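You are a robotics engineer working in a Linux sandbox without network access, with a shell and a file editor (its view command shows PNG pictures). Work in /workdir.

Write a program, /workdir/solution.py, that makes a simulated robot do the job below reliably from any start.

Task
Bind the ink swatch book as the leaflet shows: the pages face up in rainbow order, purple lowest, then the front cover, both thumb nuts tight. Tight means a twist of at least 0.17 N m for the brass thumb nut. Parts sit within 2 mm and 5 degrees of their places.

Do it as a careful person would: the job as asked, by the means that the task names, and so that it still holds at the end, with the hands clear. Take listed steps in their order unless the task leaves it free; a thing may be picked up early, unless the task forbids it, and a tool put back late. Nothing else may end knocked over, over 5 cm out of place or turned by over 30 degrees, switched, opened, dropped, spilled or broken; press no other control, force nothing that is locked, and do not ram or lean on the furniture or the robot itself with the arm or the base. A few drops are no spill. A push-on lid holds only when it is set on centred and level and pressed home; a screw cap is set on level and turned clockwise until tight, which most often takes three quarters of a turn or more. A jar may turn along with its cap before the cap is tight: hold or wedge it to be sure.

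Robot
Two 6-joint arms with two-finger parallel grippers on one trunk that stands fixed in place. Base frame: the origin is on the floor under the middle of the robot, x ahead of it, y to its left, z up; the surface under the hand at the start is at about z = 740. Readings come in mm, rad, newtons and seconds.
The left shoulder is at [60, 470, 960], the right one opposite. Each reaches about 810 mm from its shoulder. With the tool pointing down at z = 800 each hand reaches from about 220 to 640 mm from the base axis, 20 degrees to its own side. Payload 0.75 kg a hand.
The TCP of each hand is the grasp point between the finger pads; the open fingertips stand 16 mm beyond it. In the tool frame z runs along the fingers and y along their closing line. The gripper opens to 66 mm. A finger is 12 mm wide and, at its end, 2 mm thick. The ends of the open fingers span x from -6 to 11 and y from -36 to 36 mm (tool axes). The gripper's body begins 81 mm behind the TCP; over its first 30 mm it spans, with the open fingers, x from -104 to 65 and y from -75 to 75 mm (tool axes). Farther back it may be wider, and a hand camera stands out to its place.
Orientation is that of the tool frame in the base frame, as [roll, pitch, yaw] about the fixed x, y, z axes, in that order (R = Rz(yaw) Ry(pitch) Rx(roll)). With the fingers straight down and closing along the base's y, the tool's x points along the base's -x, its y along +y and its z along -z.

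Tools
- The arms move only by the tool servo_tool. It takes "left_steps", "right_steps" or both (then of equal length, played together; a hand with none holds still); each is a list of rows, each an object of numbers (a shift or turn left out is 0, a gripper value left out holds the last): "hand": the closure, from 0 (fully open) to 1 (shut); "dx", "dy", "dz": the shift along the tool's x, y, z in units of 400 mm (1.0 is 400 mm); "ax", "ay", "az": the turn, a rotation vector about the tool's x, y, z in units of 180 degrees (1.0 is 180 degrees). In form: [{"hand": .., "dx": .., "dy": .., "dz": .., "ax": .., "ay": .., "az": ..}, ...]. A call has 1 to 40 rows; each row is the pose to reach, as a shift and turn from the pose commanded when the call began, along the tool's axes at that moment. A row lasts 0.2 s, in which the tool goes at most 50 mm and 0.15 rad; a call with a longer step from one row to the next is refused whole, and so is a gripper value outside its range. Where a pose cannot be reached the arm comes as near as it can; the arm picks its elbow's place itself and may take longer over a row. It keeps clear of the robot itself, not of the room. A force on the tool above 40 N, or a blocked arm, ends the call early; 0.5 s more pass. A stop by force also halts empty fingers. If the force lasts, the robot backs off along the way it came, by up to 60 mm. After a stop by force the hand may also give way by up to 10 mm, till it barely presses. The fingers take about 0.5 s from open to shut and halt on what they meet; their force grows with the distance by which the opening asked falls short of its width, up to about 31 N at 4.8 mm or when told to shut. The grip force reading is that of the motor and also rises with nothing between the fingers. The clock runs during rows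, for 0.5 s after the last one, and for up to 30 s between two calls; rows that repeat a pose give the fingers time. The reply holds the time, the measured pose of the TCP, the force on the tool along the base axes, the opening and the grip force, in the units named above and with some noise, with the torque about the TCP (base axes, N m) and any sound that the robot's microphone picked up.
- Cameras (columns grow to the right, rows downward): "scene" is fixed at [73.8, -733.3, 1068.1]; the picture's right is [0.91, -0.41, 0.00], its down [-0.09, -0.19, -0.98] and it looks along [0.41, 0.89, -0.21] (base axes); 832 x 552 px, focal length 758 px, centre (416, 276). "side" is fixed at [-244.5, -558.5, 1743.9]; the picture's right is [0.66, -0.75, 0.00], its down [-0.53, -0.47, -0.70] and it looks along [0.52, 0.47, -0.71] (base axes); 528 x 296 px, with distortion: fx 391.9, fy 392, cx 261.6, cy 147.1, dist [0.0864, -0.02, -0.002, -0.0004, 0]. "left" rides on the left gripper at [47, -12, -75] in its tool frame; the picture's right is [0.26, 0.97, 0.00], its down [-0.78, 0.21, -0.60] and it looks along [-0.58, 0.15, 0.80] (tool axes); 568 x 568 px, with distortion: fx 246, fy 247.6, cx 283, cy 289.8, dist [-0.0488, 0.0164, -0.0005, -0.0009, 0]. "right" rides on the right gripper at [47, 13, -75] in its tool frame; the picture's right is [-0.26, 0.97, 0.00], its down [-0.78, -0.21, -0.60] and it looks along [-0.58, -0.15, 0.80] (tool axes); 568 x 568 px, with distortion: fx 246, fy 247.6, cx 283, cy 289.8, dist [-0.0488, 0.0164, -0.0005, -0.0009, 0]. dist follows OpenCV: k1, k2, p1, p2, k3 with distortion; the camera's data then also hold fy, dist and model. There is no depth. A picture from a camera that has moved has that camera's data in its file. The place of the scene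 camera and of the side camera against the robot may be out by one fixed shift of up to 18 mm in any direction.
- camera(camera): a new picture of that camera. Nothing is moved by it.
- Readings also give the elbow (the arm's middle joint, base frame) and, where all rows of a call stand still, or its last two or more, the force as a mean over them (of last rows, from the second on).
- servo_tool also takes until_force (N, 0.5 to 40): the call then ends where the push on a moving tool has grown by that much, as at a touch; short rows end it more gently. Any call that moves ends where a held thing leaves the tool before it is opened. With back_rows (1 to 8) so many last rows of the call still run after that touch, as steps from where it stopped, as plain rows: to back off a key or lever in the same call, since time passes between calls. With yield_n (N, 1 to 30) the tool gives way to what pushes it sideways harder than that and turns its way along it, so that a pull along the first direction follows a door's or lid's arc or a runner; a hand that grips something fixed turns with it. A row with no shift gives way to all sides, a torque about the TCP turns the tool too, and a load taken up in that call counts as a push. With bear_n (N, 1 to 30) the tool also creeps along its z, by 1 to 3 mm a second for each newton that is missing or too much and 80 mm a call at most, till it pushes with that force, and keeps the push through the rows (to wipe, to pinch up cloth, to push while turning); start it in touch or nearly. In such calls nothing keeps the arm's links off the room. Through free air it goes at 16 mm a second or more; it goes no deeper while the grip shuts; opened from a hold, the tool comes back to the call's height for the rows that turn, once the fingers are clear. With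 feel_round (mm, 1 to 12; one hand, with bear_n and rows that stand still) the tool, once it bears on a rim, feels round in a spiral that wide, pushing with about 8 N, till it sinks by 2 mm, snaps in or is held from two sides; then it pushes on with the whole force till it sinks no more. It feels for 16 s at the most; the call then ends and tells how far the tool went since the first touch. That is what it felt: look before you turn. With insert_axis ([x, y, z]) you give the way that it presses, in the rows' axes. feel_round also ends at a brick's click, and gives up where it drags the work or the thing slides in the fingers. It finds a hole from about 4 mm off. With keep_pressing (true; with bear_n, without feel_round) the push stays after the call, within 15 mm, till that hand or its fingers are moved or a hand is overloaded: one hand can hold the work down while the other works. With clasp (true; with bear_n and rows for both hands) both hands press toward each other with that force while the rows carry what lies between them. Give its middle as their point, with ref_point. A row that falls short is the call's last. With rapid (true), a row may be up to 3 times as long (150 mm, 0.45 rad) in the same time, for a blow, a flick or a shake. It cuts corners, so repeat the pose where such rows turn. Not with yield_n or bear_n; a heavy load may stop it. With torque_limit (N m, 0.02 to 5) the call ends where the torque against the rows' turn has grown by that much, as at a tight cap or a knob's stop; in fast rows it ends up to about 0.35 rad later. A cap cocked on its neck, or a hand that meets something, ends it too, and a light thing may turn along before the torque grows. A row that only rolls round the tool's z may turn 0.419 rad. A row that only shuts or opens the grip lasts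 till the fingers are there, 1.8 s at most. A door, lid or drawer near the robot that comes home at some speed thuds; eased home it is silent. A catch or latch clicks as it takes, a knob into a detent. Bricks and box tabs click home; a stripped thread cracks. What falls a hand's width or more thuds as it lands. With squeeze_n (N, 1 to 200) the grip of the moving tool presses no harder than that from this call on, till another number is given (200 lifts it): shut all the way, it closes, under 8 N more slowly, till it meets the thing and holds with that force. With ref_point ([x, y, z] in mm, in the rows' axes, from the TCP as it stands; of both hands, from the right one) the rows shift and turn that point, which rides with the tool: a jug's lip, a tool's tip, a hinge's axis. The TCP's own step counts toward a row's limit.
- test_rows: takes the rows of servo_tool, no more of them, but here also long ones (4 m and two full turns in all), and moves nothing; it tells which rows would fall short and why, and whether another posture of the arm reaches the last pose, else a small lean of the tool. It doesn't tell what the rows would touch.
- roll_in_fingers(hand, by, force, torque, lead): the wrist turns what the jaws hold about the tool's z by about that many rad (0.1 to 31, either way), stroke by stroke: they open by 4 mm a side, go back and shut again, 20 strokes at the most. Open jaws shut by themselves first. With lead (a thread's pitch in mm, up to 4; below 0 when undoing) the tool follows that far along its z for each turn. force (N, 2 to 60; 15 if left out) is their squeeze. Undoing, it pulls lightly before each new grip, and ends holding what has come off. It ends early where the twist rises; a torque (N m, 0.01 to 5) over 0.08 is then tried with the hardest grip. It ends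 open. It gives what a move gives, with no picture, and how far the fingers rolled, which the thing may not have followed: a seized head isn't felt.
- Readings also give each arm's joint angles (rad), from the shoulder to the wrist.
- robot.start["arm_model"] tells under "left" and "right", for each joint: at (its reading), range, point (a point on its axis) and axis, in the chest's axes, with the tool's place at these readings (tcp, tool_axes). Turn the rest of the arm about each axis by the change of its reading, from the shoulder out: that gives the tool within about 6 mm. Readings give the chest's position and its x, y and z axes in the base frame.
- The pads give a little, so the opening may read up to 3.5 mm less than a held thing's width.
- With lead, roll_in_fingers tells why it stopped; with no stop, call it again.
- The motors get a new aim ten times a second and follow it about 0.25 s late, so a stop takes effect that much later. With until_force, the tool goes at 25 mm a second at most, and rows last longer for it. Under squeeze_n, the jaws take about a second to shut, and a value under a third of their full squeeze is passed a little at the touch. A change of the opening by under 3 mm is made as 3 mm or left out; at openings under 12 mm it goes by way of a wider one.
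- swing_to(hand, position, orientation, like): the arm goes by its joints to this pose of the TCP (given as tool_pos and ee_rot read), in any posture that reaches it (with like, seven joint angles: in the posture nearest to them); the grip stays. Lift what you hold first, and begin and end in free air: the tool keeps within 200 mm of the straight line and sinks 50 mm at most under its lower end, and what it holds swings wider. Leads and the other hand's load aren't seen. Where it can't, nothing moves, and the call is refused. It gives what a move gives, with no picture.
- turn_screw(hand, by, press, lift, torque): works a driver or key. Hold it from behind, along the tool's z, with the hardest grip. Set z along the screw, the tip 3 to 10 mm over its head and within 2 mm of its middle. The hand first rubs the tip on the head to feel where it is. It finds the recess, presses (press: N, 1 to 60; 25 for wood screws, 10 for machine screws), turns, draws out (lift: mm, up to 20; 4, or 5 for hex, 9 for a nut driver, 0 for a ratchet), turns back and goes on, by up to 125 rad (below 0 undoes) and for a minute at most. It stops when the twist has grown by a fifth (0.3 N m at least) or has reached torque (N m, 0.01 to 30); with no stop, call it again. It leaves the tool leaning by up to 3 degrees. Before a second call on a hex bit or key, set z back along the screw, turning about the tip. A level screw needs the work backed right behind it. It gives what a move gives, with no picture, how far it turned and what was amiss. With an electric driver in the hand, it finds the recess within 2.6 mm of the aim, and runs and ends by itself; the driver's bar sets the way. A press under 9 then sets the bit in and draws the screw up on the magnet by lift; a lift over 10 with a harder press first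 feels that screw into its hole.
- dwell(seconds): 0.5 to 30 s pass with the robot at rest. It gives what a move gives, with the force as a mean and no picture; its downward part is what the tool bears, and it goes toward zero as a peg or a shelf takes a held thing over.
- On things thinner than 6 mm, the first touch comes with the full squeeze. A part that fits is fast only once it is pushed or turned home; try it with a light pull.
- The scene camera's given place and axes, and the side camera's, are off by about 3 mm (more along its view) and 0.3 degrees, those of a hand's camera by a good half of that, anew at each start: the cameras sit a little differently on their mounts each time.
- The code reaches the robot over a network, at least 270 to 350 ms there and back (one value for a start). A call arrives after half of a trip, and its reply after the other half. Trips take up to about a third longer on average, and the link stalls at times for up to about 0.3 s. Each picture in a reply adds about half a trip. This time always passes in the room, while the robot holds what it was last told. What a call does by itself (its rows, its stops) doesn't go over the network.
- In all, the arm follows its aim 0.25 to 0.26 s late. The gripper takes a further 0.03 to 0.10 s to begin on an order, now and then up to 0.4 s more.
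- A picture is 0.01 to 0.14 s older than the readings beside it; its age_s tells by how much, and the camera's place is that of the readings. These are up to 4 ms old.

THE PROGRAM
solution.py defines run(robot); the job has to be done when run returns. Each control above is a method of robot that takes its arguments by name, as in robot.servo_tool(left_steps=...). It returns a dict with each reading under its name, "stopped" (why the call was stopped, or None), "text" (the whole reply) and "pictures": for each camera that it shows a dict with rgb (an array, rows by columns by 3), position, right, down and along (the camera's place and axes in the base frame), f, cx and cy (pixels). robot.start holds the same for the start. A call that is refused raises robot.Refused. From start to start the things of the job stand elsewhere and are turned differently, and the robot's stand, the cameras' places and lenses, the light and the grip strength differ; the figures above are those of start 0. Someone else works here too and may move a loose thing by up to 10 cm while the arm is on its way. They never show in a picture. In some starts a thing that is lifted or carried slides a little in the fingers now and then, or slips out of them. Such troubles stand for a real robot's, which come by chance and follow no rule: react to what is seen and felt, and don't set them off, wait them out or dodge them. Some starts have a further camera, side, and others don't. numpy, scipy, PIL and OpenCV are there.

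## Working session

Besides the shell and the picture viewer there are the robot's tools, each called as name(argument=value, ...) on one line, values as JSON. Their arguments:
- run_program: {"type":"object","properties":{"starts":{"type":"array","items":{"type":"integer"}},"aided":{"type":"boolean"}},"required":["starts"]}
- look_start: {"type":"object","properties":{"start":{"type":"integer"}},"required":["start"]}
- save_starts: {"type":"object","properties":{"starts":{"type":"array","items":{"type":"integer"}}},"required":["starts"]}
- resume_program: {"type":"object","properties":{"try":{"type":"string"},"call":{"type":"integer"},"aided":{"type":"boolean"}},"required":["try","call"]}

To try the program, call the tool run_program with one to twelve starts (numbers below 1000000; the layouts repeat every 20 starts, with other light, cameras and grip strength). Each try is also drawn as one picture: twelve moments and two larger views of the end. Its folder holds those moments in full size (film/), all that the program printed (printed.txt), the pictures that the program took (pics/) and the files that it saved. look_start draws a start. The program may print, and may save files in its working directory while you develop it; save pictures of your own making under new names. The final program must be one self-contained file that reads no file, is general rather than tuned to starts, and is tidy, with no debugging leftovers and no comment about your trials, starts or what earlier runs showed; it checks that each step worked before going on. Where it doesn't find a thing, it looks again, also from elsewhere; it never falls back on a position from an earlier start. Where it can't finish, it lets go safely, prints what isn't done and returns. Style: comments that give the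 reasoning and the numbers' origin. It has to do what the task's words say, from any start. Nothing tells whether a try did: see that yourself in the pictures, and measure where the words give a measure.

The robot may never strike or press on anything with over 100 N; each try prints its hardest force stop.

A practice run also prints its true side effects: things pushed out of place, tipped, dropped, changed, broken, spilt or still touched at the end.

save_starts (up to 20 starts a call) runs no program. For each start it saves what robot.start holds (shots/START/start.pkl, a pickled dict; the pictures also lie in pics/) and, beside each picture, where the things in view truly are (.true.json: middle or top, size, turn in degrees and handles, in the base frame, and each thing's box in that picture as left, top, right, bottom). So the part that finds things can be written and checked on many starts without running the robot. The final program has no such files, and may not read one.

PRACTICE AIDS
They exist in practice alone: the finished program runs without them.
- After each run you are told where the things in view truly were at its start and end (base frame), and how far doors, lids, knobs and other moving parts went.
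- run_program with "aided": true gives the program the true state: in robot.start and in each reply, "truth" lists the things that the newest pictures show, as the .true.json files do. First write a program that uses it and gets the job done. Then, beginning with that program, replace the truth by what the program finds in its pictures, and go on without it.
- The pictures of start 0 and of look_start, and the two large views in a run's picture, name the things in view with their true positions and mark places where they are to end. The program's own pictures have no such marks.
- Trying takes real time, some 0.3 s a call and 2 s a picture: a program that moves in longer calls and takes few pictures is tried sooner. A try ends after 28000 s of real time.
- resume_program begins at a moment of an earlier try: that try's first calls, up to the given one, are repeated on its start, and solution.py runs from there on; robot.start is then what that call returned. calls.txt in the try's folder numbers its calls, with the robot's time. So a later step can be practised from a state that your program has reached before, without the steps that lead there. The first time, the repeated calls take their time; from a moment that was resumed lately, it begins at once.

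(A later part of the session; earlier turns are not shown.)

View /workdir/runs/034_start309/film.png

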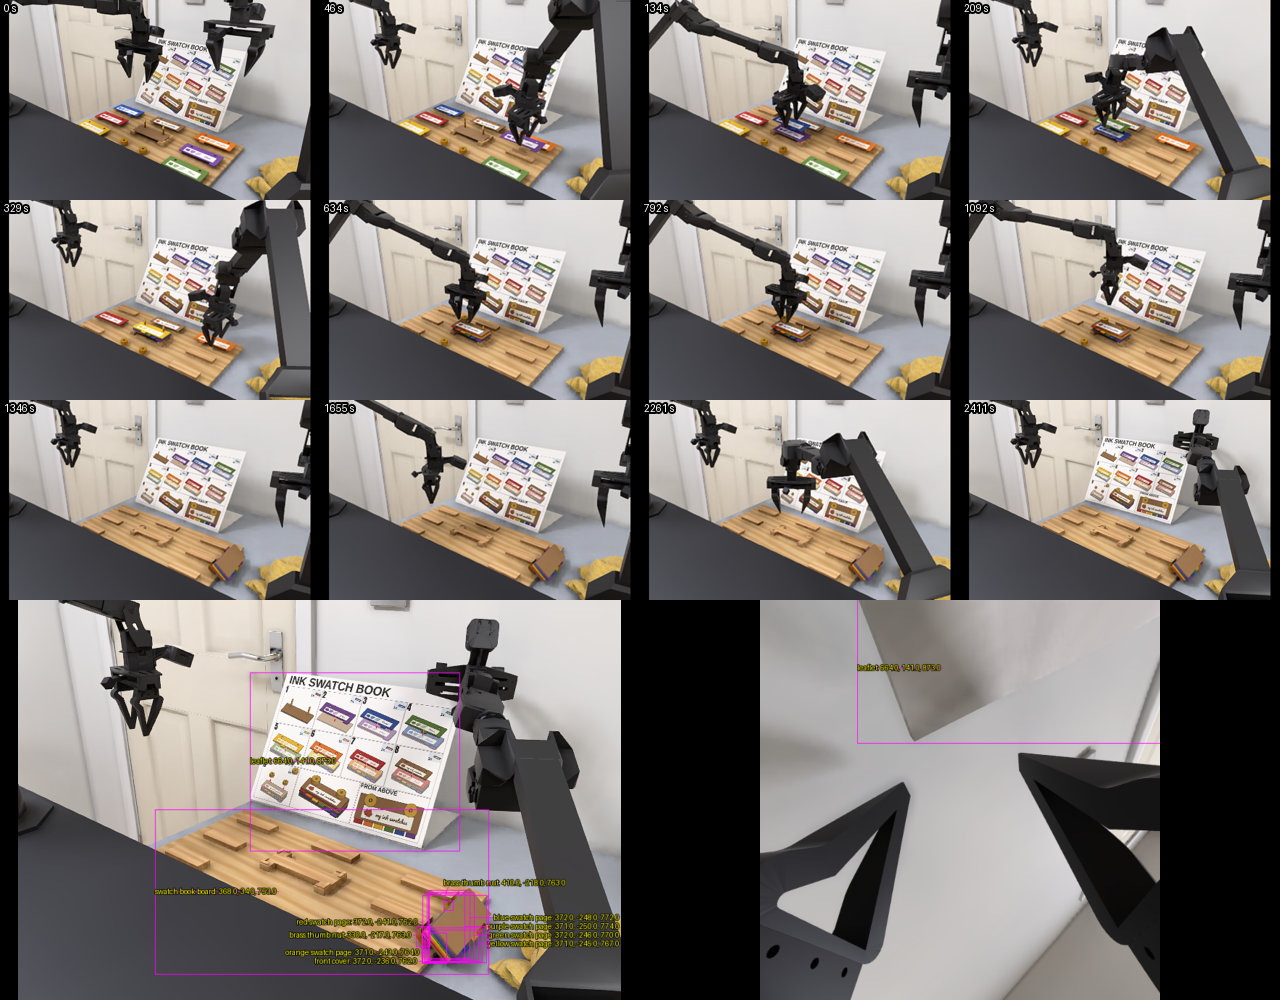

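```bash
cd /workdir; cat dev/c_job.py
```

```text
# ------------------------------------------------------------------------------------- the grips
DOWN = pose(R=np.diag([1., -1., -1.]))
NUT_SEAT = np.array([2.8, 0., TIP[2] - KNURL_H / 2])  # the place of a nut's waist: amid the pads
NUT_OPENING = 44.
FINGER_ENDS = TIP + lattice([0], (OPENING / 2, -OPENING / 2), [0])
LEANS = np.arange(-32, 43, 2) * DEG  # at either end the gripper's body is 25 mm over the finger ends


def page_grip(side, along, lean, slant):
    """The tool's pose in a page's frame, pinching its long edges; the rest is narrower than the page.

    The grip's place along the page, its lean about the closing line and a slight slant across the
    page all bring the wrist nearer to the shoulder. The finger ends reach 1.5 mm under the page.
    """
    R = rot((0, slant, 0)) @ rot(UP * side * np.pi / 2) @ DOWN[:3, :3] @ rot((0, -lean, 0))
    depth = THICK + 1.5 + 16 * abs(slant) - TIP_HALF * np.sin(abs(lean))
    return pose((0, along, -depth), R) @ pose(-TIP)


# At a slant of 9 degrees the lower finger comes down to the board.
CHOICES = lattice((1, -1), range(-52, 53, 4), range(-12, 37, 3), (0, -5, 5, -9, 9)) * (1, 1, DEG, DEG)
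GRIPS = np.array([page_grip(*choice) for choice in CHOICES])
AWKWARD = ((CHOICES[:, 1:] / (45, 28 * DEG, 7 * DEG)) ** 2).sum(1)
OUTLINE = box(-32, HALF_X, -HALF_Y, HALF_Y, ANY, 6)[:, :3]  # of a page with its tab
# A page may be laid on a rest askew and off its middle, as long as the rest bears its centre.
ON_REST = [(flat(rot(UP * turn) @ (0, shift, 0), turn), 0.8 + abs(turn) + abs(shift) / 40)
           for turn, shift in lattice(np.array([0, -20, 20]) * DEG, (0, -12, 12))]


def page_grips(page):
    """The grips for a page as it lies. If one long edge is up, the fingers still close level."""
    roll = np.arctan2(page[2, 0], page[2, 2])
    return inv(page) @ raised(page @ pose(R=rot((0, roll, 0))), -HALF_X * abs(page[2, 0])) @ GRIPS


def pinch(waist, heading, lean):
    """The tool's pose round a nut, leaning about the level line on which the fingers close."""
    return flat(waist, heading) @ DOWN @ pose(R=rot((0, -lean, 0))) @ pose(-NUT_SEAT)


def nut_grip(arm, top, turn=0., lean=0.):
    """The pinch of an upright nut, leaning by at least lean, or as far as a well bent arm needs."""
    waist = top + NUT_WAIST
    T = pinch(waist, arm.heading(waist) - turn, lean)
    return arm.leaned(T, waist, T[:3, 1], spare=11.)


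def lean_of(T):
    return np.pi - tilt_of(T)


def footprint(T, width, opening, margin=5.5):
    """For any tool poses, points round the fingers' ends as they close from an opening to a width."""
    side = np.linspace(width / 2 + 2, opening / 2 + 1 + margin, 4)
    return apply_all(T, lattice(np.linspace(-1, 1, 4) * (TIP_HALF + margin), np.r_[side, -side], [0]) + TIP)


def hull(opening):
    """Points all through the widening space that the fingers sweep, and 8 mm under the gripper's body."""
    x, y, back = lattice((-1, 0, 1), np.linspace(-1, 1, 7), (14, 22, 32, 44, 58, 72)).T
    fingers = np.c_[x * (TIP_HALF + 0.45 * back), y * (opening / 2 + 2 + 0.45 * back), -back] + TIP
    return np.r_[fingers, lattice(np.linspace(-104, 65, 11), range(-75, 76, 15), [-73])]


# --------------------------------------------------------------------------------------- the job
CLEAR = 100.  # TCP over the board while travelling: posts 49, fingers and nut 22, the arm's sag 16
SQUEEZE, HARDEST = 12., 200.  # the first holds a page firmly; a harder pinch levers it out of level
# The twist to be read: 0.17 as asked, 0.04 of the wrist's friction, and a margin for noise of 0.02.
# The pads slip on the knurl at about 0.014 for each newton, so a weak grip has to do with less margin.
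TWISTS = (0.33, 0.29, 0.26, 0.23)
SEARCH = [(0, 0), (-40, 130), (-40, -130), (-90, 0), (50, 0), (0, 250), (0, -250), (50, 130), (50, -130),
          (-130, 190), (-130, -190), (-160, 60), (-160, -60)]
ASIDE = [(0, 0), (0, 0), (-1.3, 0), (1.3, 0), (0, 1.3), (0, -1.3)]  # the aim at a post, miss by miss


class Job:
    def __init__(self, robot):
        self.arms = [Arm(robot, side) for side in ('left', 'right')]
        self.map = Map(self.arms)
        self.rests = {}        # by name, the mark where each page was found: its rest
        self.stack = []        # names of the pages on the posts
        self.nuts = []         # the poses of loose nuts
        self.fastened = []     # the holes with a tight nut on them
        self.lost = {}         # by name, the spot under the hand when a part slipped out
        self.snags = []        # where the finger ends were in grips that have just failed
        self.misses = 0        # how often the part in turn has missed the posts
        self.out = set(self.arms)  # arms that are not parked
        self.briefed = set()   # arms that have seen the book from close by
        self.load = None       # (arm, name, its pose in the tool, where it came from)
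        # A picture with nothing to fit to can also end a step, with an empty or singular array.
        self.failures = (Trouble, robot.Refused, IndexError, ValueError)
        for arm in self.arms:
            self.enter(arm, arm.first)

    # What is known
    def middle(self):
        if 'book' in self.map.index:
            return self.book()[:3, 3]
        places = ([self.map.marks[i][:3] for i in self.rests.values()]
                  or [arm.first.given[:3, 3] for arm in self.arms])
        return np.r_[(np.min(places, 0) + np.max(places, 0))[:2] / 2, self.map.board + BOOK_TOP]

    def book(self, height=0.):
        x, y, _, yaw = self.map.marks[self.map.index['book']]
        return flat((x, y, self.map.board + BOOK_TOP + height), yaw)

    def top(self):
        """Name and pose of the stack's top page, if there is one."""
        return self.stack and (self.stack[-1], self.book(THICK * len(self.stack)))

    def pages(self):
        return {name: self.map.place(name) for name in ORDER if name in self.map.index}

    def ground(self, points, lifted):
        """How high the board, or what lies on it, comes at these points, once a part is lifted."""
        boxes = [(self.book(THICK * len(self.stack)), 31, 70)]
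        boxes += [(pose(self.post(hole)), 8, 8) for hole in HOLES]
        boxes += [(raised(self.map.mark(i), -THICK), 14, 45) for i in self.rests.values()]
        boxes += [(pose(apply(nut, NUT_WAIST) + 8 * UP), NUT_R, NUT_R) for nut in self.nuts]
        for name, T in self.pages().items():
            if name != lifted:
                boxes += [(T, HALF_X, HALF_Y)] + [(T @ pose((-28, y, 0)), 4, 9) for y in [TAB[name]] if y]
        relief = np.full((800, 800), self.map.board)  # in millimetre cells round the book
        origin = self.book()[:2, 3] - 400.5
        for T, x, y in sorted(boxes, key=lambda box: box[0][2, 3]):
            outline = apply(T, lattice((-x - 1, x + 1), (-y - 1, y + 1), [0]))[[0, 1, 3, 2], :2]
            cv2.fillConvexPoly(relief, np.int32(outline - origin), T[2, 3])
        cell = np.clip(np.int32(points[..., :2] - origin), 0, 799)
        return relief[cell[..., 1], cell[..., 0]]

    def hindrance(self, T, opening, lifted, price=np.inf):
        """Rates tool poses: bad where a grip has failed, and at a price per mm that the hull sinks in."""
        P = apply_all(T, hull(opening))
        depth = (self.ground(P, lifted) - P[..., 2]).max(-1)
        snagged = norm(apply_all(T, FINGER_ENDS[:1]) - np.reshape(self.snags, (-1, 3))) < 12
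        return np.where(depth > 0, price * (abs(depth) + 3), 0) + 4 * snagged.sum(-1)

    def nearest_arm(self, point):
        return min(self.arms, key=lambda arm: norm(arm.shoulder() - point))

    # Looking
    def enter(self, arm, pic, expected=None, book=False):
        """Puts the parts at rest in a picture on the map, and returns their names."""
        camera = arm.camera()
        for hole in self.fastened:
            pic.mask_nut(inv(camera) @ pose(self.seat(hole)))
        # A vague fit, as of a page with one end hidden, may be 10 % off and must not move a mark.
        fits = {name: fit for name, fit in find_pages(pic, camera, self.map.board).items()
                if name not in self.map.index or fit.doubt() < 0.008}
        fits.pop(self.load and self.load[1], None)
        if expected and expected[0] not in fits:
            fits[expected[0]] = track_page(pic, inv(camera) @ expected[1], expected[0])
        if book and self.stack:
            top = fits.get(self.stack[-1])
            fits['book'] = top and track_posts(pic, top, THICK * len(self.stack))
        elif book:
            fits['book'] = ('book' in self.map.index and track_book(pic, inv(camera) @ self.book())
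                            or find_book(pic, camera, self.map.board, self.middle()[:2]))
        fits = {name: fit for name, fit in fits.items() if fit}
        if book == 'anew' and 'book' in fits:
            for name in fits:
                self.map.forget(name)
        self.map.add(arm, fits)
        for name in fits:
            if name == 'book' or name in self.stack:
                self.map.fix_height(name, BOOK_TOP + THICK * ['book', *self.stack].index(name))
                continue
            rest = self.map.mark(self.rests.setdefault(name, self.map.index[name]))
            if norm(gap(rest, self.map.place(name)) * (1, 1, 1, 100, 100, 100)) < 25:
                self.rests[name] = self.map.index[name]  # the latest look is the best
                self.map.fix_height(name, PAGE_TOP)
        return set(fits)

    def view(self, arm, point, distance=120., turn=0.):
        T = flat(point, arm.heading(point) - turn) @ DOWN @ pose((0, 0, -distance))
        self.travel(arm, arm.leaned(T, point, spare=5.))
        return arm.picture()

    def search(self, what, spots, found):
        """Looks at the given spots and then all over the board, until found(arm, picture)."""
        for turn in (0., 0.9):
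            for k in range(-len(spots), len(SEARCH)):
                spot = spots[k] if k < 0 else self.middle() + (*SEARCH[k], 0)
                arm = self.nearest_arm(spot)
                if found(arm, self.view(arm, spot, turn=turn * arm.sense)):
                    return True
        raise Trouble(f'{what} is nowhere to be seen')

    def brief(self, arm):
        """Two close looks at the book from different sides."""
        good = 0
        for turn in (0., 0.8, -0.8, 0.4):
            pic = self.view(arm, self.book()[:3, 3], 85., turn * arm.sense)
            good += 'book' in self.enter(arm, pic, self.top(), book=True)
            if good == 2:
                self.briefed.add(arm)
                return
        self.seek_book()
        raise Trouble('the book is not where it was')

    def rehearse(self, arm, grip):
        """Looks at the book from the very posture of threading, where the arm's remaining errors cancel."""
        if arm not in self.briefed:
            self.brief(arm)
        page = self.book(POST_H + 25)
        self.travel(arm, arm.leaned(page @ grip, page[:3, 3]))
        if 'book' not in self.enter(arm, arm.picture(), self.top(), book=True):
            self.brief(arm)

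    def seek_book(self):
        return self.search('the book', [], lambda arm, pic: 'book' in self.enter(arm, pic, book=True))

    # Moving
    def travel(self, arm, T):
        """Goes to a pose by way of the clear height, once the other arm is out of the way."""
        for other in self.out - {arm}:
            self.park(other)
        self.out.add(arm)
        level = self.map.board + CLEAR

        def above(T):
            T = raised(T, max(level - T[2, 3], 0))
            return arm.joints(arm.leaned(T, T[:3, 3]))
        arm.move(arm.ascent(level - 25) + [above(arm.tool()), above(T)] + [arm.joints(T)] * 2)

    def park(self, arm):
        """In front of its own shoulder, well over anything on the table."""
        spot = arm.shoulder() * (1, 0.85, 1) + (280, 0, 0)
        high = raised(arm.tool(), max(self.map.board + 170 - arm.tool()[2, 3], 0))
        arm.move(arm.ascent(self.map.board + 75) + [arm.joints(arm.leaned(high, high[:3, 3])),
                                                  arm.joints(flat(spot, arm.heading(spot)) @ DOWN)])
        self.out.discard(arm)

    def come_down(self, arm, T, opening, lifted, tolerance, press=0.):
        """Approaches a pose next to the work, then sinks the last 5 mm, or as far as there is room."""
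        floor = self.ground(footprint(T, arm.width, opening, 3.), lifted).max() - press
        T = raised(T, max(floor - lowest_tip(T, max(arm.width, opening)), 0))
        arm.approach(raised(T, 5), tolerance)
        arm.lower(arm.tool()[2, 3] - T[2, 3])

    # Handling any part
    def grasp(self, arm, name, part, T, width, squeeze):
        """Shuts the fingers at T on a part lying at the pose part, and lifts it."""
        self.snags += list(apply(T, FINGER_ENDS))
        self.come_down(arm, T, width, name, 1., press=1.)  # on the board, the ends have to be right down
        arm.shut(squeeze)
        self.map.forget(name)
        if not 0.7 * width < arm.width < width + 3.5:
            raise Trouble(f'the grip on the {name} part reads {arm.width} mm')
        self.load = (arm, name, inv(T) @ part, part)
        arm.move(arm.ascent(T[2, 3] + 45))
        self.check_load()
        self.snags = []

    def check_load(self):
        """Measures how the part sits in the fingers now; returns its pose in the base frame."""
        arm, name, held, source = self.load
        pic = arm.picture()
        if arm.width < 15:
            raise Trouble(f'the {name} part has slipped out')
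        fit = track_held(pic, arm.mount(), held, name)
        if not fit:
            raise Trouble(f'the {name} part cannot be made out in the fingers')
        held = arm.mount() @ fit.T
        self.load = (arm, name, held, source)
        if name == 'nut':
            pic.mask_nut(fit.T)
        self.enter(arm, pic, name == 'nut' and self.top())
        return arm.tool() @ held

    def carrying(self, part):
        """The tool pose that puts the held part at this pose, tipped a little if reach needs it."""
        arm, _, held, _ = self.load
        return arm.leaned(part @ inv(held), part[:3, 3])

    def slide_on(self, height, holes, place):
        """Lowers the held part until the post tips are 4 mm up its holes.

        place() is the pose over the post tips; it is asked anew because each look refines the map.
        A hole catches its post from about 2 mm off. A miss levers the part in the fingers, and a
        second one would lever it out, so the part then has to be gripped anew.
        """
        arm, aim = self.load[0], pose((*ASIDE[self.misses % len(ASIDE)], height))
        self.travel(arm, self.carrying(raised(place(), height + 35)))
        arm.approach(self.carrying(raised(aim @ place(), 13)))
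        self.check_load()
        arm.approach(self.carrying(raised(aim @ place(), 2.5)), 0.55, apply(self.load[2], holes))
        tips = place()[2, 3]
        arm.lower(apply(arm.tool() @ self.load[2], holes)[:, 2].max() - tips + 7)
< truncated lines 292-356 >
...the page offers no grip.
        """
        grips = page_grips(page)
        take = AWKWARD + self.grip_costs(name, page, grips)
        thread = 2 * np.array([arm.effort(self.book(POST_H + THICK) @ GRIPS) for arm in self.arms])
        beneath = self.ground(apply(page, OUTLINE), name).max() - self.map.board
        askew = tilt_of(page) > 4 * DEG or beneath > PAGE_TOP - 1
        cost, stop = np.where(askew, np.inf, take + thread), None
        for (offset, toll), rest in product(ON_REST, map(self.map.mark, self.rests.values())):
            there = rest @ offset
            free = self.ground(apply(there, OUTLINE), name).max() < there[2, 3] - 1.5
            if free and take.min() / 2 + toll < cost.min():  # a mere hand-over needs less care: half
                via = ((take + self.grip_costs(name, there, grips)) / 2 + toll
                       + (AWKWARD + self.grip_costs(name, there) + thread).min())
                if via.min() < cost.min():
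                    cost, stop = via, there
        a, g = np.unravel_index(cost.argmin(), cost.shape)
        return (self.arms[a], grips[g], stop) if cost[a, g] < np.inf else None

    def shove(self, name, page):
        """Pushes a wedged page half its length on, with the shut fingers against one of its ends."""
        options = []
        for x, y, heading, lean in lattice((0, -12, 12), (HALF_Y, -HALF_Y), range(0, 360, 30), (0, 15, 30)):
            push = -HALF_Y * unit(page[:3, 1] * (y, y, 0))
            T = pinch(apply(page, (x, y, -1)), heading * DEG, lean * DEG)  # the ends 3 mm under the page
            track = np.array([pose(push * part) @ T for part in np.linspace(-0.25, 1, 6)])
            rise = max(self.ground(footprint(track, 0, 0, 2.), name).max() + 1 - lowest_tip(T, 0), 0)
            ahead = self.ground(apply(page, OUTLINE) + push, name).mean() - self.map.board
            cost = rise + ahead / 3 + abs(x) / 12 + lean / 30 + self.hindrance(track, 0, name).max()
            options += [(cost + arm.effort(track).max(), arm, raised(track[0], rise), push)
                        for arm in self.arms if rise < 5]
        cost, arm, T, push = min(options, key=lambda option: option[0], default=[np.inf] * 4)
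        if cost == np.inf:
            raise Trouble(f'the {name} page is out of reach')
        self.map.forget(name)
        self.travel(arm, raised(T, 60))
        arm.shut(SQUEEZE)
        try:
            arm.approach(raised(T, 20))
            self.come_down(arm, T, 0., name, 1.5)
            arm.glide(1.25 * push)
        finally:  # the fingers must not open down there
            arm.move(arm.ascent(T[2, 3] + 60))
        arm.open()

    def bind(self, name):
        """Brings a page one stage nearer to the stack; True once it is seen lying there."""
        seat = (name, self.book(THICK * (len(self.stack) + 1)))
        if name not in self.map.index:
            spots = self.lost.pop(name, []) + [T[:3, 3] for n, T in self.map.latest.items() if n == name]
            self.search(f'the {name} page', spots, lambda arm, pic: name in self.enter(arm, pic))
        page = self.map.place(name)
        # The holes have 0.6 mm of play; a page that is 2.5 mm off is not on the posts.
        if norm(apply(page, HOLES) - apply(seat[1], HOLES)).max() < 2.5:
            self.stack.append(name)
            self.map.fix_height(name, BOOK_TOP + THICK * len(self.stack))
            return True
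        plan = self.plan(name, page)
        if not plan:  # a look from afar or past a finger may have misled
            self.map.forget(name)
            arm = self.nearest_arm(page[:3, 3])
            if name in self.enter(arm, self.view(arm, page[:3, 3], 85.), (name, page)):
                if not self.plan(name, self.map.place(name)):
                    self.shove(name, self.map.place(name))
            return False
        arm, grip, stop = plan
        if stop is None:
            self.rehearse(arm, grip)
            page = self.map.place(name)
        self.travel(arm, arm.leaned(raised(page @ grip, 45), page[:3, 3]))
        arm.approach(arm.leaned(raised(page @ grip, 22), page[:3, 3]))
        if name not in self.enter(arm, arm.picture(), (name, page)):
            self.map.forget(name)
            return False
        page, planned = self.map.place(name), page
        if norm(apply(page, HOLES) - apply(planned, HOLES)).max() > 12:
            return False
        self.grasp(arm, name, page, arm.leaned(page @ grip, page[:3, 3]), 2 * HALF_X, SQUEEZE)
        if stop is not None:
            self.put_down(stop)
            seat = (name, stop)
        else:
            self.slide_on(THICK, HOLES - UP * THICK, lambda: self.book(POST_H))
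            # The finger ends would land on the stack before the page does: it drops the last bit.
            room = min(lowest_tip(arm.tool(), arm.width), (arm.tool() @ self.load[2])[2, 3] - THICK)
            arm.lower(room - (seat[1][2, 3] - THICK) - 1.2)
            self.release()
        arm.move(arm.ascent(arm.tool()[2, 3] + 45))
        self.enter(arm, arm.picture(), seat)
        return False

    # The nuts
    def post(self, hole, height=POST_H):
        return apply(self.book(height), hole)

    def seat(self, hole):
        """Where a nut's top is when it is screwed home; it starts 6.5 mm higher."""
        return self.post(hole, THICK * len(ORDER) + NUT_H)

    def seated(self, top, hole):
        return top is not None and top[2] < self.seat(hole)[2] + 3

    def nut_on(self, arm, pic, hole):
        """Where the top of the nut on this post is seen, or None."""
        fit = track_nut(pic, inv(arm.camera()) @ pose(self.seat(hole) + 3.5 * UP), 4.5)
        return fit and (arm.camera() @ fit.T)[:3, 3]

    def spot_nuts(self, arm, pic):
        """Notes the loose nuts in a picture; a nut cannot lie deeper than what is under it."""
        self.enter(arm, pic)
        self.nuts = []
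        for fit in find_nuts(pic, arm.camera(), self.book()[:3, 3]):
            nut = arm.camera() @ fit.T
            waist = apply(nut, [NUT_WAIST])
            if waist[0, 2] > self.ground(waist, None)[0]:
                self.nuts.append(nut)
        return self.nuts

    def pinch_costs(self, arm, T, opening):
        """A nut may lie right beside the book, so here the hull's margin may be used up."""
        ends = apply_all(T, TIP[None])[..., 0, 2]
        blocked = self.ground(footprint(T, 2 * NUT_R, opening), None).max(-1) - ends
        return arm.effort(T) + np.maximum(blocked, 0) + self.hindrance(T, opening, None, 2.)

    def plan_nut(self, arm, nut, tip):
        """Arm and tool pose to take a nut with, and whether it can then go straight to the post.

        For that it is taken with the lean that the post's arm needs at the tip. A nut that is hemmed
        in or has fallen over is taken by either arm, leaning any way, to be laid down better.
        """
        if not fallen(nut):
            turns = np.arange(-90, 91, 7.5) * DEG
            lean = lean_of(nut_grip(arm, tip + NUT_H * UP))
            T = np.array([nut_grip(arm, nut[:3, 3], turn, lean) for turn in turns])
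            cost = self.pinch_costs(arm, T, NUT_OPENING) + np.abs(turns)
            if cost.min() < 5:
                return arm, T[cost.argmin()], True
        ways = lattice(np.arange(0, 360, 6) * DEG, LEANS)
        T = np.array([pinch(apply(nut, NUT_WAIST), *way) for way in ways])
        x, y, z = (nut[:3, 2] @ T[:, :3, :3]).T  # the nut's axis in the tool
        upright = np.abs(np.arctan2(-x, -z) - LEANS.mean())  # how far from a middling lean it stands up
        cost = 10 * np.maximum(upright - np.ptp(LEANS) / 2, 0) + upright + 10 * np.abs(y)
        cost = np.array([cost + self.pinch_costs(arm, T, NUT_OPENING) for arm in self.arms])
        if cost.min() == np.inf:
            raise Trouble('the nut is out of reach')
        a, g = np.unravel_index(cost.argmin(), cost.shape)
        return self.arms[a], T[g], False

    def inspect_nut(self, arm, nut, grip):
        """The pose of a nut as seen from just over its grip."""
        waist = apply(nut, NUT_WAIST)
        self.travel(arm, arm.leaned(raised(grip, 50), waist))
        arm.open(NUT_OPENING)
        arm.approach(arm.leaned(raised(grip, 24), waist))
        pic = arm.picture()
        self.enter(arm, pic)
        fit = nut_at(pic, arm.camera(), waist, nut[:3, :3], 12.)
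        if not fit:
            self.lost['nut'] = [waist]
            raise Trouble('the nut is no longer where it was')
        return arm.camera() @ fit.T

    def right_nut(self):
        """Lays the held nut on the bare board before the book, as upright as the tool can lean.

        From upside down that takes two goes, by way of its rim.
        """
        arm, _, held, source = self.load
        lean = np.clip(np.arctan2(-held[0, 2], -held[2, 2]), LEANS[0], LEANS[-1])
        spots = apply(self.book(NUT_R - BOOK_TOP), lattice((-100, -80), range(-60, 61, 30), [0]))
        bare = [p for p in spots if self.ground(ring(p, 25., ANY)[:, :3], None).max() == self.map.board]
        headings = np.arange(0, 360, 15) * DEG
        T = np.array([pinch(p, heading, lean) for p in bare or [source[:3, 3]] for heading in headings])
        part = T[self.pinch_costs(arm, T, OPENING).argmin()] @ held
        self.put_down(raised(part, self.map.board - apply(part, NUT_PARTS)[..., 2].min()))
        self.lost['nut'] = [part[:3, 3]]

    def fetch_nut(self, arm, hole):
        """Sets the handiest loose nut on a post, or else lays it where and how it can be taken."""
        tip = self.post(hole)
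        spots = self.lost.pop('nut', []) + [nut[:3, 3] for nut in self.nuts]
        self.search('a loose nut', spots, self.spot_nuts)
        self.nuts.sort(key=lambda nut: (fallen(nut), norm(nut[:3, 3] - tip)))
        seen = self.nuts.pop(0)
        for _ in range(3):  # the close look may show that it lies another way
            nut = seen
            taker, grip, straight = self.plan_nut(arm, nut, tip)
            nut = nut if fallen(nut) else flat(nut[:3, 3], yaw_of(grip))
            seen = self.inspect_nut(taker, nut, grip)
            if not fallen(inv(nut) @ seen):
                break
        else:
            raise Trouble('it is not clear how the nut lies')
        shift = pose(apply(seen, NUT_WAIST) - apply(nut, NUT_WAIST))
        self.grasp(taker, 'nut', shift @ nut, shift @ grip, 2 * NUT_R, HARDEST)
        if straight:
            self.slide_on(NUT_H, [-UP * NUT_H], lambda: flat(self.post(hole), arm.heading(tip)))
            self.release(NUT_OPENING)
        else:
            self.right_nut()

    def stroke(self, arm, top):
        """The tool poses of one clockwise stroke round a post, slow enough to stop in time.

        Where the tool has to lean to get there, it swings round the post's axis for as far as
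        the lean has to grow by 3.5 degrees at most, which the pads give way to.
        """
        lean = lean_of(nut_grip(arm, top))
        half = min(np.arccos(lean / (lean + 3.5 * DEG)), 52 * DEG)
        return [nut_grip(arm, top, turn) for turn in np.arange(-half, half, 0.05)]

    def tighten(self, arm, path, goal):
        """Turns on in small steps until the twist, read at rest, passes the goal; returns its peak."""
        twists, peak = [0.], 0.
        for q in path:
            arm.move([q] * 3)
            twists.append(arm.moment[2])
            peak = max(peak, np.mean(twists[-2:]))
            if peak > goal:
                break
        return peak

    def screw(self, arm, hole):
        """Turns the nut down, 1 mm a turn, in strokes; True once it has taken the full twist.

        It runs down under a light grip. Once that meets resistance, the hardest grip takes over.
        """
        axis = self.seat(hole) + 2 * UP  # the fingers keep 6 mm clear of the cover
        arm.open(NUT_OPENING)
        home, turns, goals, tops = False, 0., list(TWISTS), []
        while turns < 10:  # 6.5 are due
            poses = self.stroke(arm, axis)
            path = np.array([arm.joints(T) for T in poses])
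            arm.approach(poses[0], 1., onward=path[6] - path[0])
            turns += 0.05 * len(path) / (2 * np.pi)
            top = self.nut_on(arm, arm.picture(), hole)
            if top is None:
                raise Trouble('the nut is not to be seen on its post')
            # The sagging arm drags the loose board a little with each stroke: aim against that drift.
            tops.append(top)
            drift = (top - tops[0])[:2]
            axis[:2] = top[:2] - 1.6 * drift / max(norm(drift), 0.7)
            if norm((apply(arm.tool(), NUT_SEAT) - top)[:2]) > 2.7:  # the pads are 4.75 to either side
                continue
            arm.shut(HARDEST if home else SQUEEZE)
            if abs(arm.width - 2 * NUT_R) > 3.5:
                raise Trouble('the fingers have missed the nut')
            path = path[1:] + arm.aim - path[0]
            peak = self.tighten(arm, path, goals[0]) if home else 0.
            resisted = peak > 0.12 if home else arm.play(path, torque_limit=0.15)
            arm.open(NUT_OPENING)
            if peak > goals[0]:
                print(f'The twist on the nut read {peak:.2f} N m.')
                return True
            if peak > goals[-1]:
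                goals.pop(0)
            home = (resisted or turns > 8) and self.seated(top, hole)
        return False

    def fasten(self, hole):
        """Sets a nut on a post unless one is there, and screws it home; True once it is tight."""
        arm = self.nearest_arm(self.post(hole))
        self.travel(arm, raised(nut_grip(arm, self.post(hole)), 60))
        arm.approach(raised(nut_grip(arm, self.post(hole)), 42))
        pic = arm.picture()
        if self.nut_on(arm, pic, hole) is None:
            # The board is loose and creeps while a nut is turned: older looks no longer count.
            if 'book' not in self.enter(arm, pic, self.top(), book='anew'):
                self.brief(arm)
            self.fetch_nut(arm, hole)
            return False
        tight = self.screw(arm, hole)
        arm.move(arm.ascent(self.seat(hole)[2] + 40))
        if tight and self.seated(self.nut_on(arm, arm.picture(), hole), hole):
            self.fastened.append(hole)
            return True
        return False


def run(robot):
    job = Job(robot)
    left = [f'the {name} page' for name in ORDER[:-1]] + ['the cover', 'one nut', 'the other nut']
    try:
        job.persist(job.seek_book)
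        for step, what in [(job.bind, name) for name in ORDER] + [(job.fasten, hole) for hole in HOLES]:
            job.persist(step, what)
            print('Done:', left.pop(0))
    except job.failures as trouble:
        print(f'Giving up on {left[0]}: {trouble}. Not done:', ', '.join(left))
        job.recover()
    for arm in job.arms:
        try:
            job.park(arm)
        except job.failures as trouble:
            print(f'The {arm.side} arm is not parked: {trouble}')
```

```bash
cd /workdir; head -5 runs/034_start309/calls.txt | cut -c1-250; awk '{print}' runs/034_start309/calls.txt | cut -c1-200 | sed -n '640,860p'
```

```text
1 2.8 s servo_tool
2 5.8 s servo_tool
3 7.2 s dwell
4 7.4 s camera
5 11.3 s servo_tool
640 1470.2 s servo_tool
641 1471.5 s dwell
642 1471.8 s camera
643 1474.9 s servo_tool
644 1476.2 s dwell
645 1476.5 s camera
646 1478.6 s servo_tool
647 1481.2 s servo_tool
648 1482.5 s dwell
649 1482.7 s camera
650 1485.3 s servo_tool
651 1488.1 s servo_tool
652 1489.4 s dwell
653 1489.7 s camera
654 1492.5 s servo_tool
655 1495.7 s servo_tool
656 1497.0 s dwell
657 1497.3 s camera
658 1500.4 s servo_tool
659 1503.0 s servo_tool
660 1504.3 s dwell
661 1504.6 s camera
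662 1507.1 s servo_tool
663 1510.1 s servo_tool
664 1511.4 s dwell
665 1511.7 s camera
666 1514.4 s servo_tool
667 1517.8 s servo_tool
668 1519.0 s dwell
669 1519.3 s camera
670 1522.6 s servo_tool
671 1526.4 s servo_tool
672 1527.7 s dwell
673 1527.9 s camera
674 1531.6 s servo_tool
675 1535.2 s servo_tool
676 1536.5 s dwell
677 1536.8 s camera
678 1539.4 s servo_tool
679 1540.7 s dwell
680 1541.0 s camera
681 1543.6 s servo_tool
682 1546.8 s servo_tool
683 1548.1 s dwell
684 1548.4 s camera
685 1551.5 s servo_tool
686 1555.1 s servo_tool
687 1556.4 s dwell
688 1556.7 s camera
689 1559.2 s servo_tool
690 1560.5 s dwell
691 1560.8 s camera
692 1564.0 s servo_tool
693 1565.3 s dwell
694 1565.6 s camera
695 1567.8 s servo_tool
696 1570.4 s servo_tool
697 1571.7 s dwell
698 1572.0 s camera
699 1574.4 s servo_tool
700 1577.2 s servo_tool
701 1578.5 s dwell
702 1578.8 s camera
703 1581.5 s servo_tool
704 1584.7 s servo_tool
705 1586.0 s dwell
706 1586.2 s camera
707 1589.4 s servo_tool
708 1591.8 s servo_tool
709 1593.1 s dwell
710 1593.4 s camera
711 1595.6 s servo_tool
712 1598.7 s servo_tool
713 1599.9 s dwell
714 1600.2 s camera
715 1603.0 s servo_tool
716 1606.4 s servo_tool
717 1607.7 s dwell
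718 1607.9 s camera
719 1611.2 s servo_tool
720 1615.0 s servo_tool
721 1616.3 s dwell
722 1616.6 s camera
723 1617.9 s servo_tool
724 1620.3 s servo_tool
725 1622.7 s servo_tool
726 1624.0 s dwell
727 1624.3 s camera
728 1626.3 s servo_tool
729 1627.6 s dwell
730 1627.8 s camera
731 1631.0 s servo_tool
732 1632.3 s dwell
733 1632.6 s camera
734 1636.9 s servo_tool
735 1638.2 s dwell
736 1638.5 s camera
737 1642.2 s servo_tool
738 1643.5 s dwell
739 1643.8 s camera
740 1647.8 s servo_tool
741 1651.4 s servo_tool
742 1652.7 s dwell
743 1653.0 s camera
744 1655.4 s servo_tool
745 1656.7 s dwell
746 1657.0 s camera
747 1659.7 s servo_tool
748 1662.9 s servo_tool
749 1664.2 s dwell
750 1664.5 s camera
751 1667.7 s servo_tool
752 1671.3 s servo_tool
753 1672.5 s dwell
754 1672.8 s camera
755 1675.4 s servo_tool
756 1676.7 s dwell
757 1677.0 s camera
758 1680.1 s servo_tool
759 1681.4 s dwell
760 1681.7 s camera
761 1683.8 s servo_tool
762 1686.4 s servo_tool
763 1687.7 s dwell
764 1688.0 s camera
765 1690.5 s servo_tool
766 1693.3 s servo_tool
767 1694.6 s dwell
768 1694.9 s camera
769 1697.7 s servo_tool
770 1700.9 s servo_tool
771 1702.2 s dwell
772 1702.5 s camera
773 1705.6 s servo_tool
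774 1708.2 s servo_tool
775 1709.5 s dwell
776 1709.8 s camera
777 1712.3 s servo_tool
778 1715.3 s servo_tool
779 1716.5 s dwell
780 1716.8 s camera
781 1719.5 s servo_tool
782 1722.9 s servo_tool
783 1724.2 s dwell
784 1724.5 s camera
785 1727.8 s servo_tool
786 1731.6 s servo_tool
787 1732.8 s dwell
788 1733.1 s camera
789 1736.9 s servo_tool
790 1740.5 s servo_tool
791 1741.8 s dwell
792 1742.1 s camera
793 1744.8 s servo_tool
794 1746.0 s dwell
795 1746.3 s camera
796 1749.0 s servo_tool
797 1752.2 s servo_tool
798 1753.5 s dwell
799 1753.8 s camera
800 1757.0 s servo_tool
801 1760.6 s servo_tool
802 1761.9 s dwell
803 1762.2 s camera
804 1764.8 s servo_tool
805 1766.1 s dwell
806 1766.4 s camera
807 1769.7 s servo_tool
808 1770.9 s dwell
809 1771.2 s camera
810 1773.5 s servo_tool
811 1776.1 s servo_tool
812 1777.4 s dwell
813 1777.7 s camera
814 1780.1 s servo_tool
815 1782.9 s servo_tool
816 1784.2 s dwell
817 1784.5 s camera
818 1787.2 s servo_tool
819 1790.4 s servo_tool
820 1791.7 s dwell
821 1792.0 s camera
822 1795.3 s servo_tool
823 1797.7 s servo_tool
824 1799.0 s dwell
825 1799.3 s camera
826 1801.6 s servo_tool
827 1804.6 s servo_tool
828 1805.8 s dwell
829 1806.1 s camera
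830 1808.8 s servo_tool
831 1812.2 s servo_tool
832 1813.5 s dwell
833 1813.8 s camera
834 1817.1 s servo_tool
835 1820.9 s servo_tool
836 1822.2 s dwell
837 1822.5 s camera
838 1823.8 s servo_tool
839 1826.2 s servo_tool
840 1828.6 s servo_tool
841 1829.9 s dwell
842 1830.2 s camera
843 1832.2 s servo_tool
844 1833.5 s dwell
845 1833.8 s camera
846 1837.0 s servo_tool
847 1838.3 s dwell
848 1838.6 s camera
849 1842.9 s servo_tool
850 1844.2 s dwell
851 1844.5 s camera
852 1848.3 s servo_tool
853 1849.6 s dwell
854 1849.9 s camera
855 1853.9 s servo_tool
856 1857.5 s servo_tool
857 1858.8 s dwell
858 1859.1 s camera
859 1861.6 s servo_tool
860 1862.9 s dwell
```

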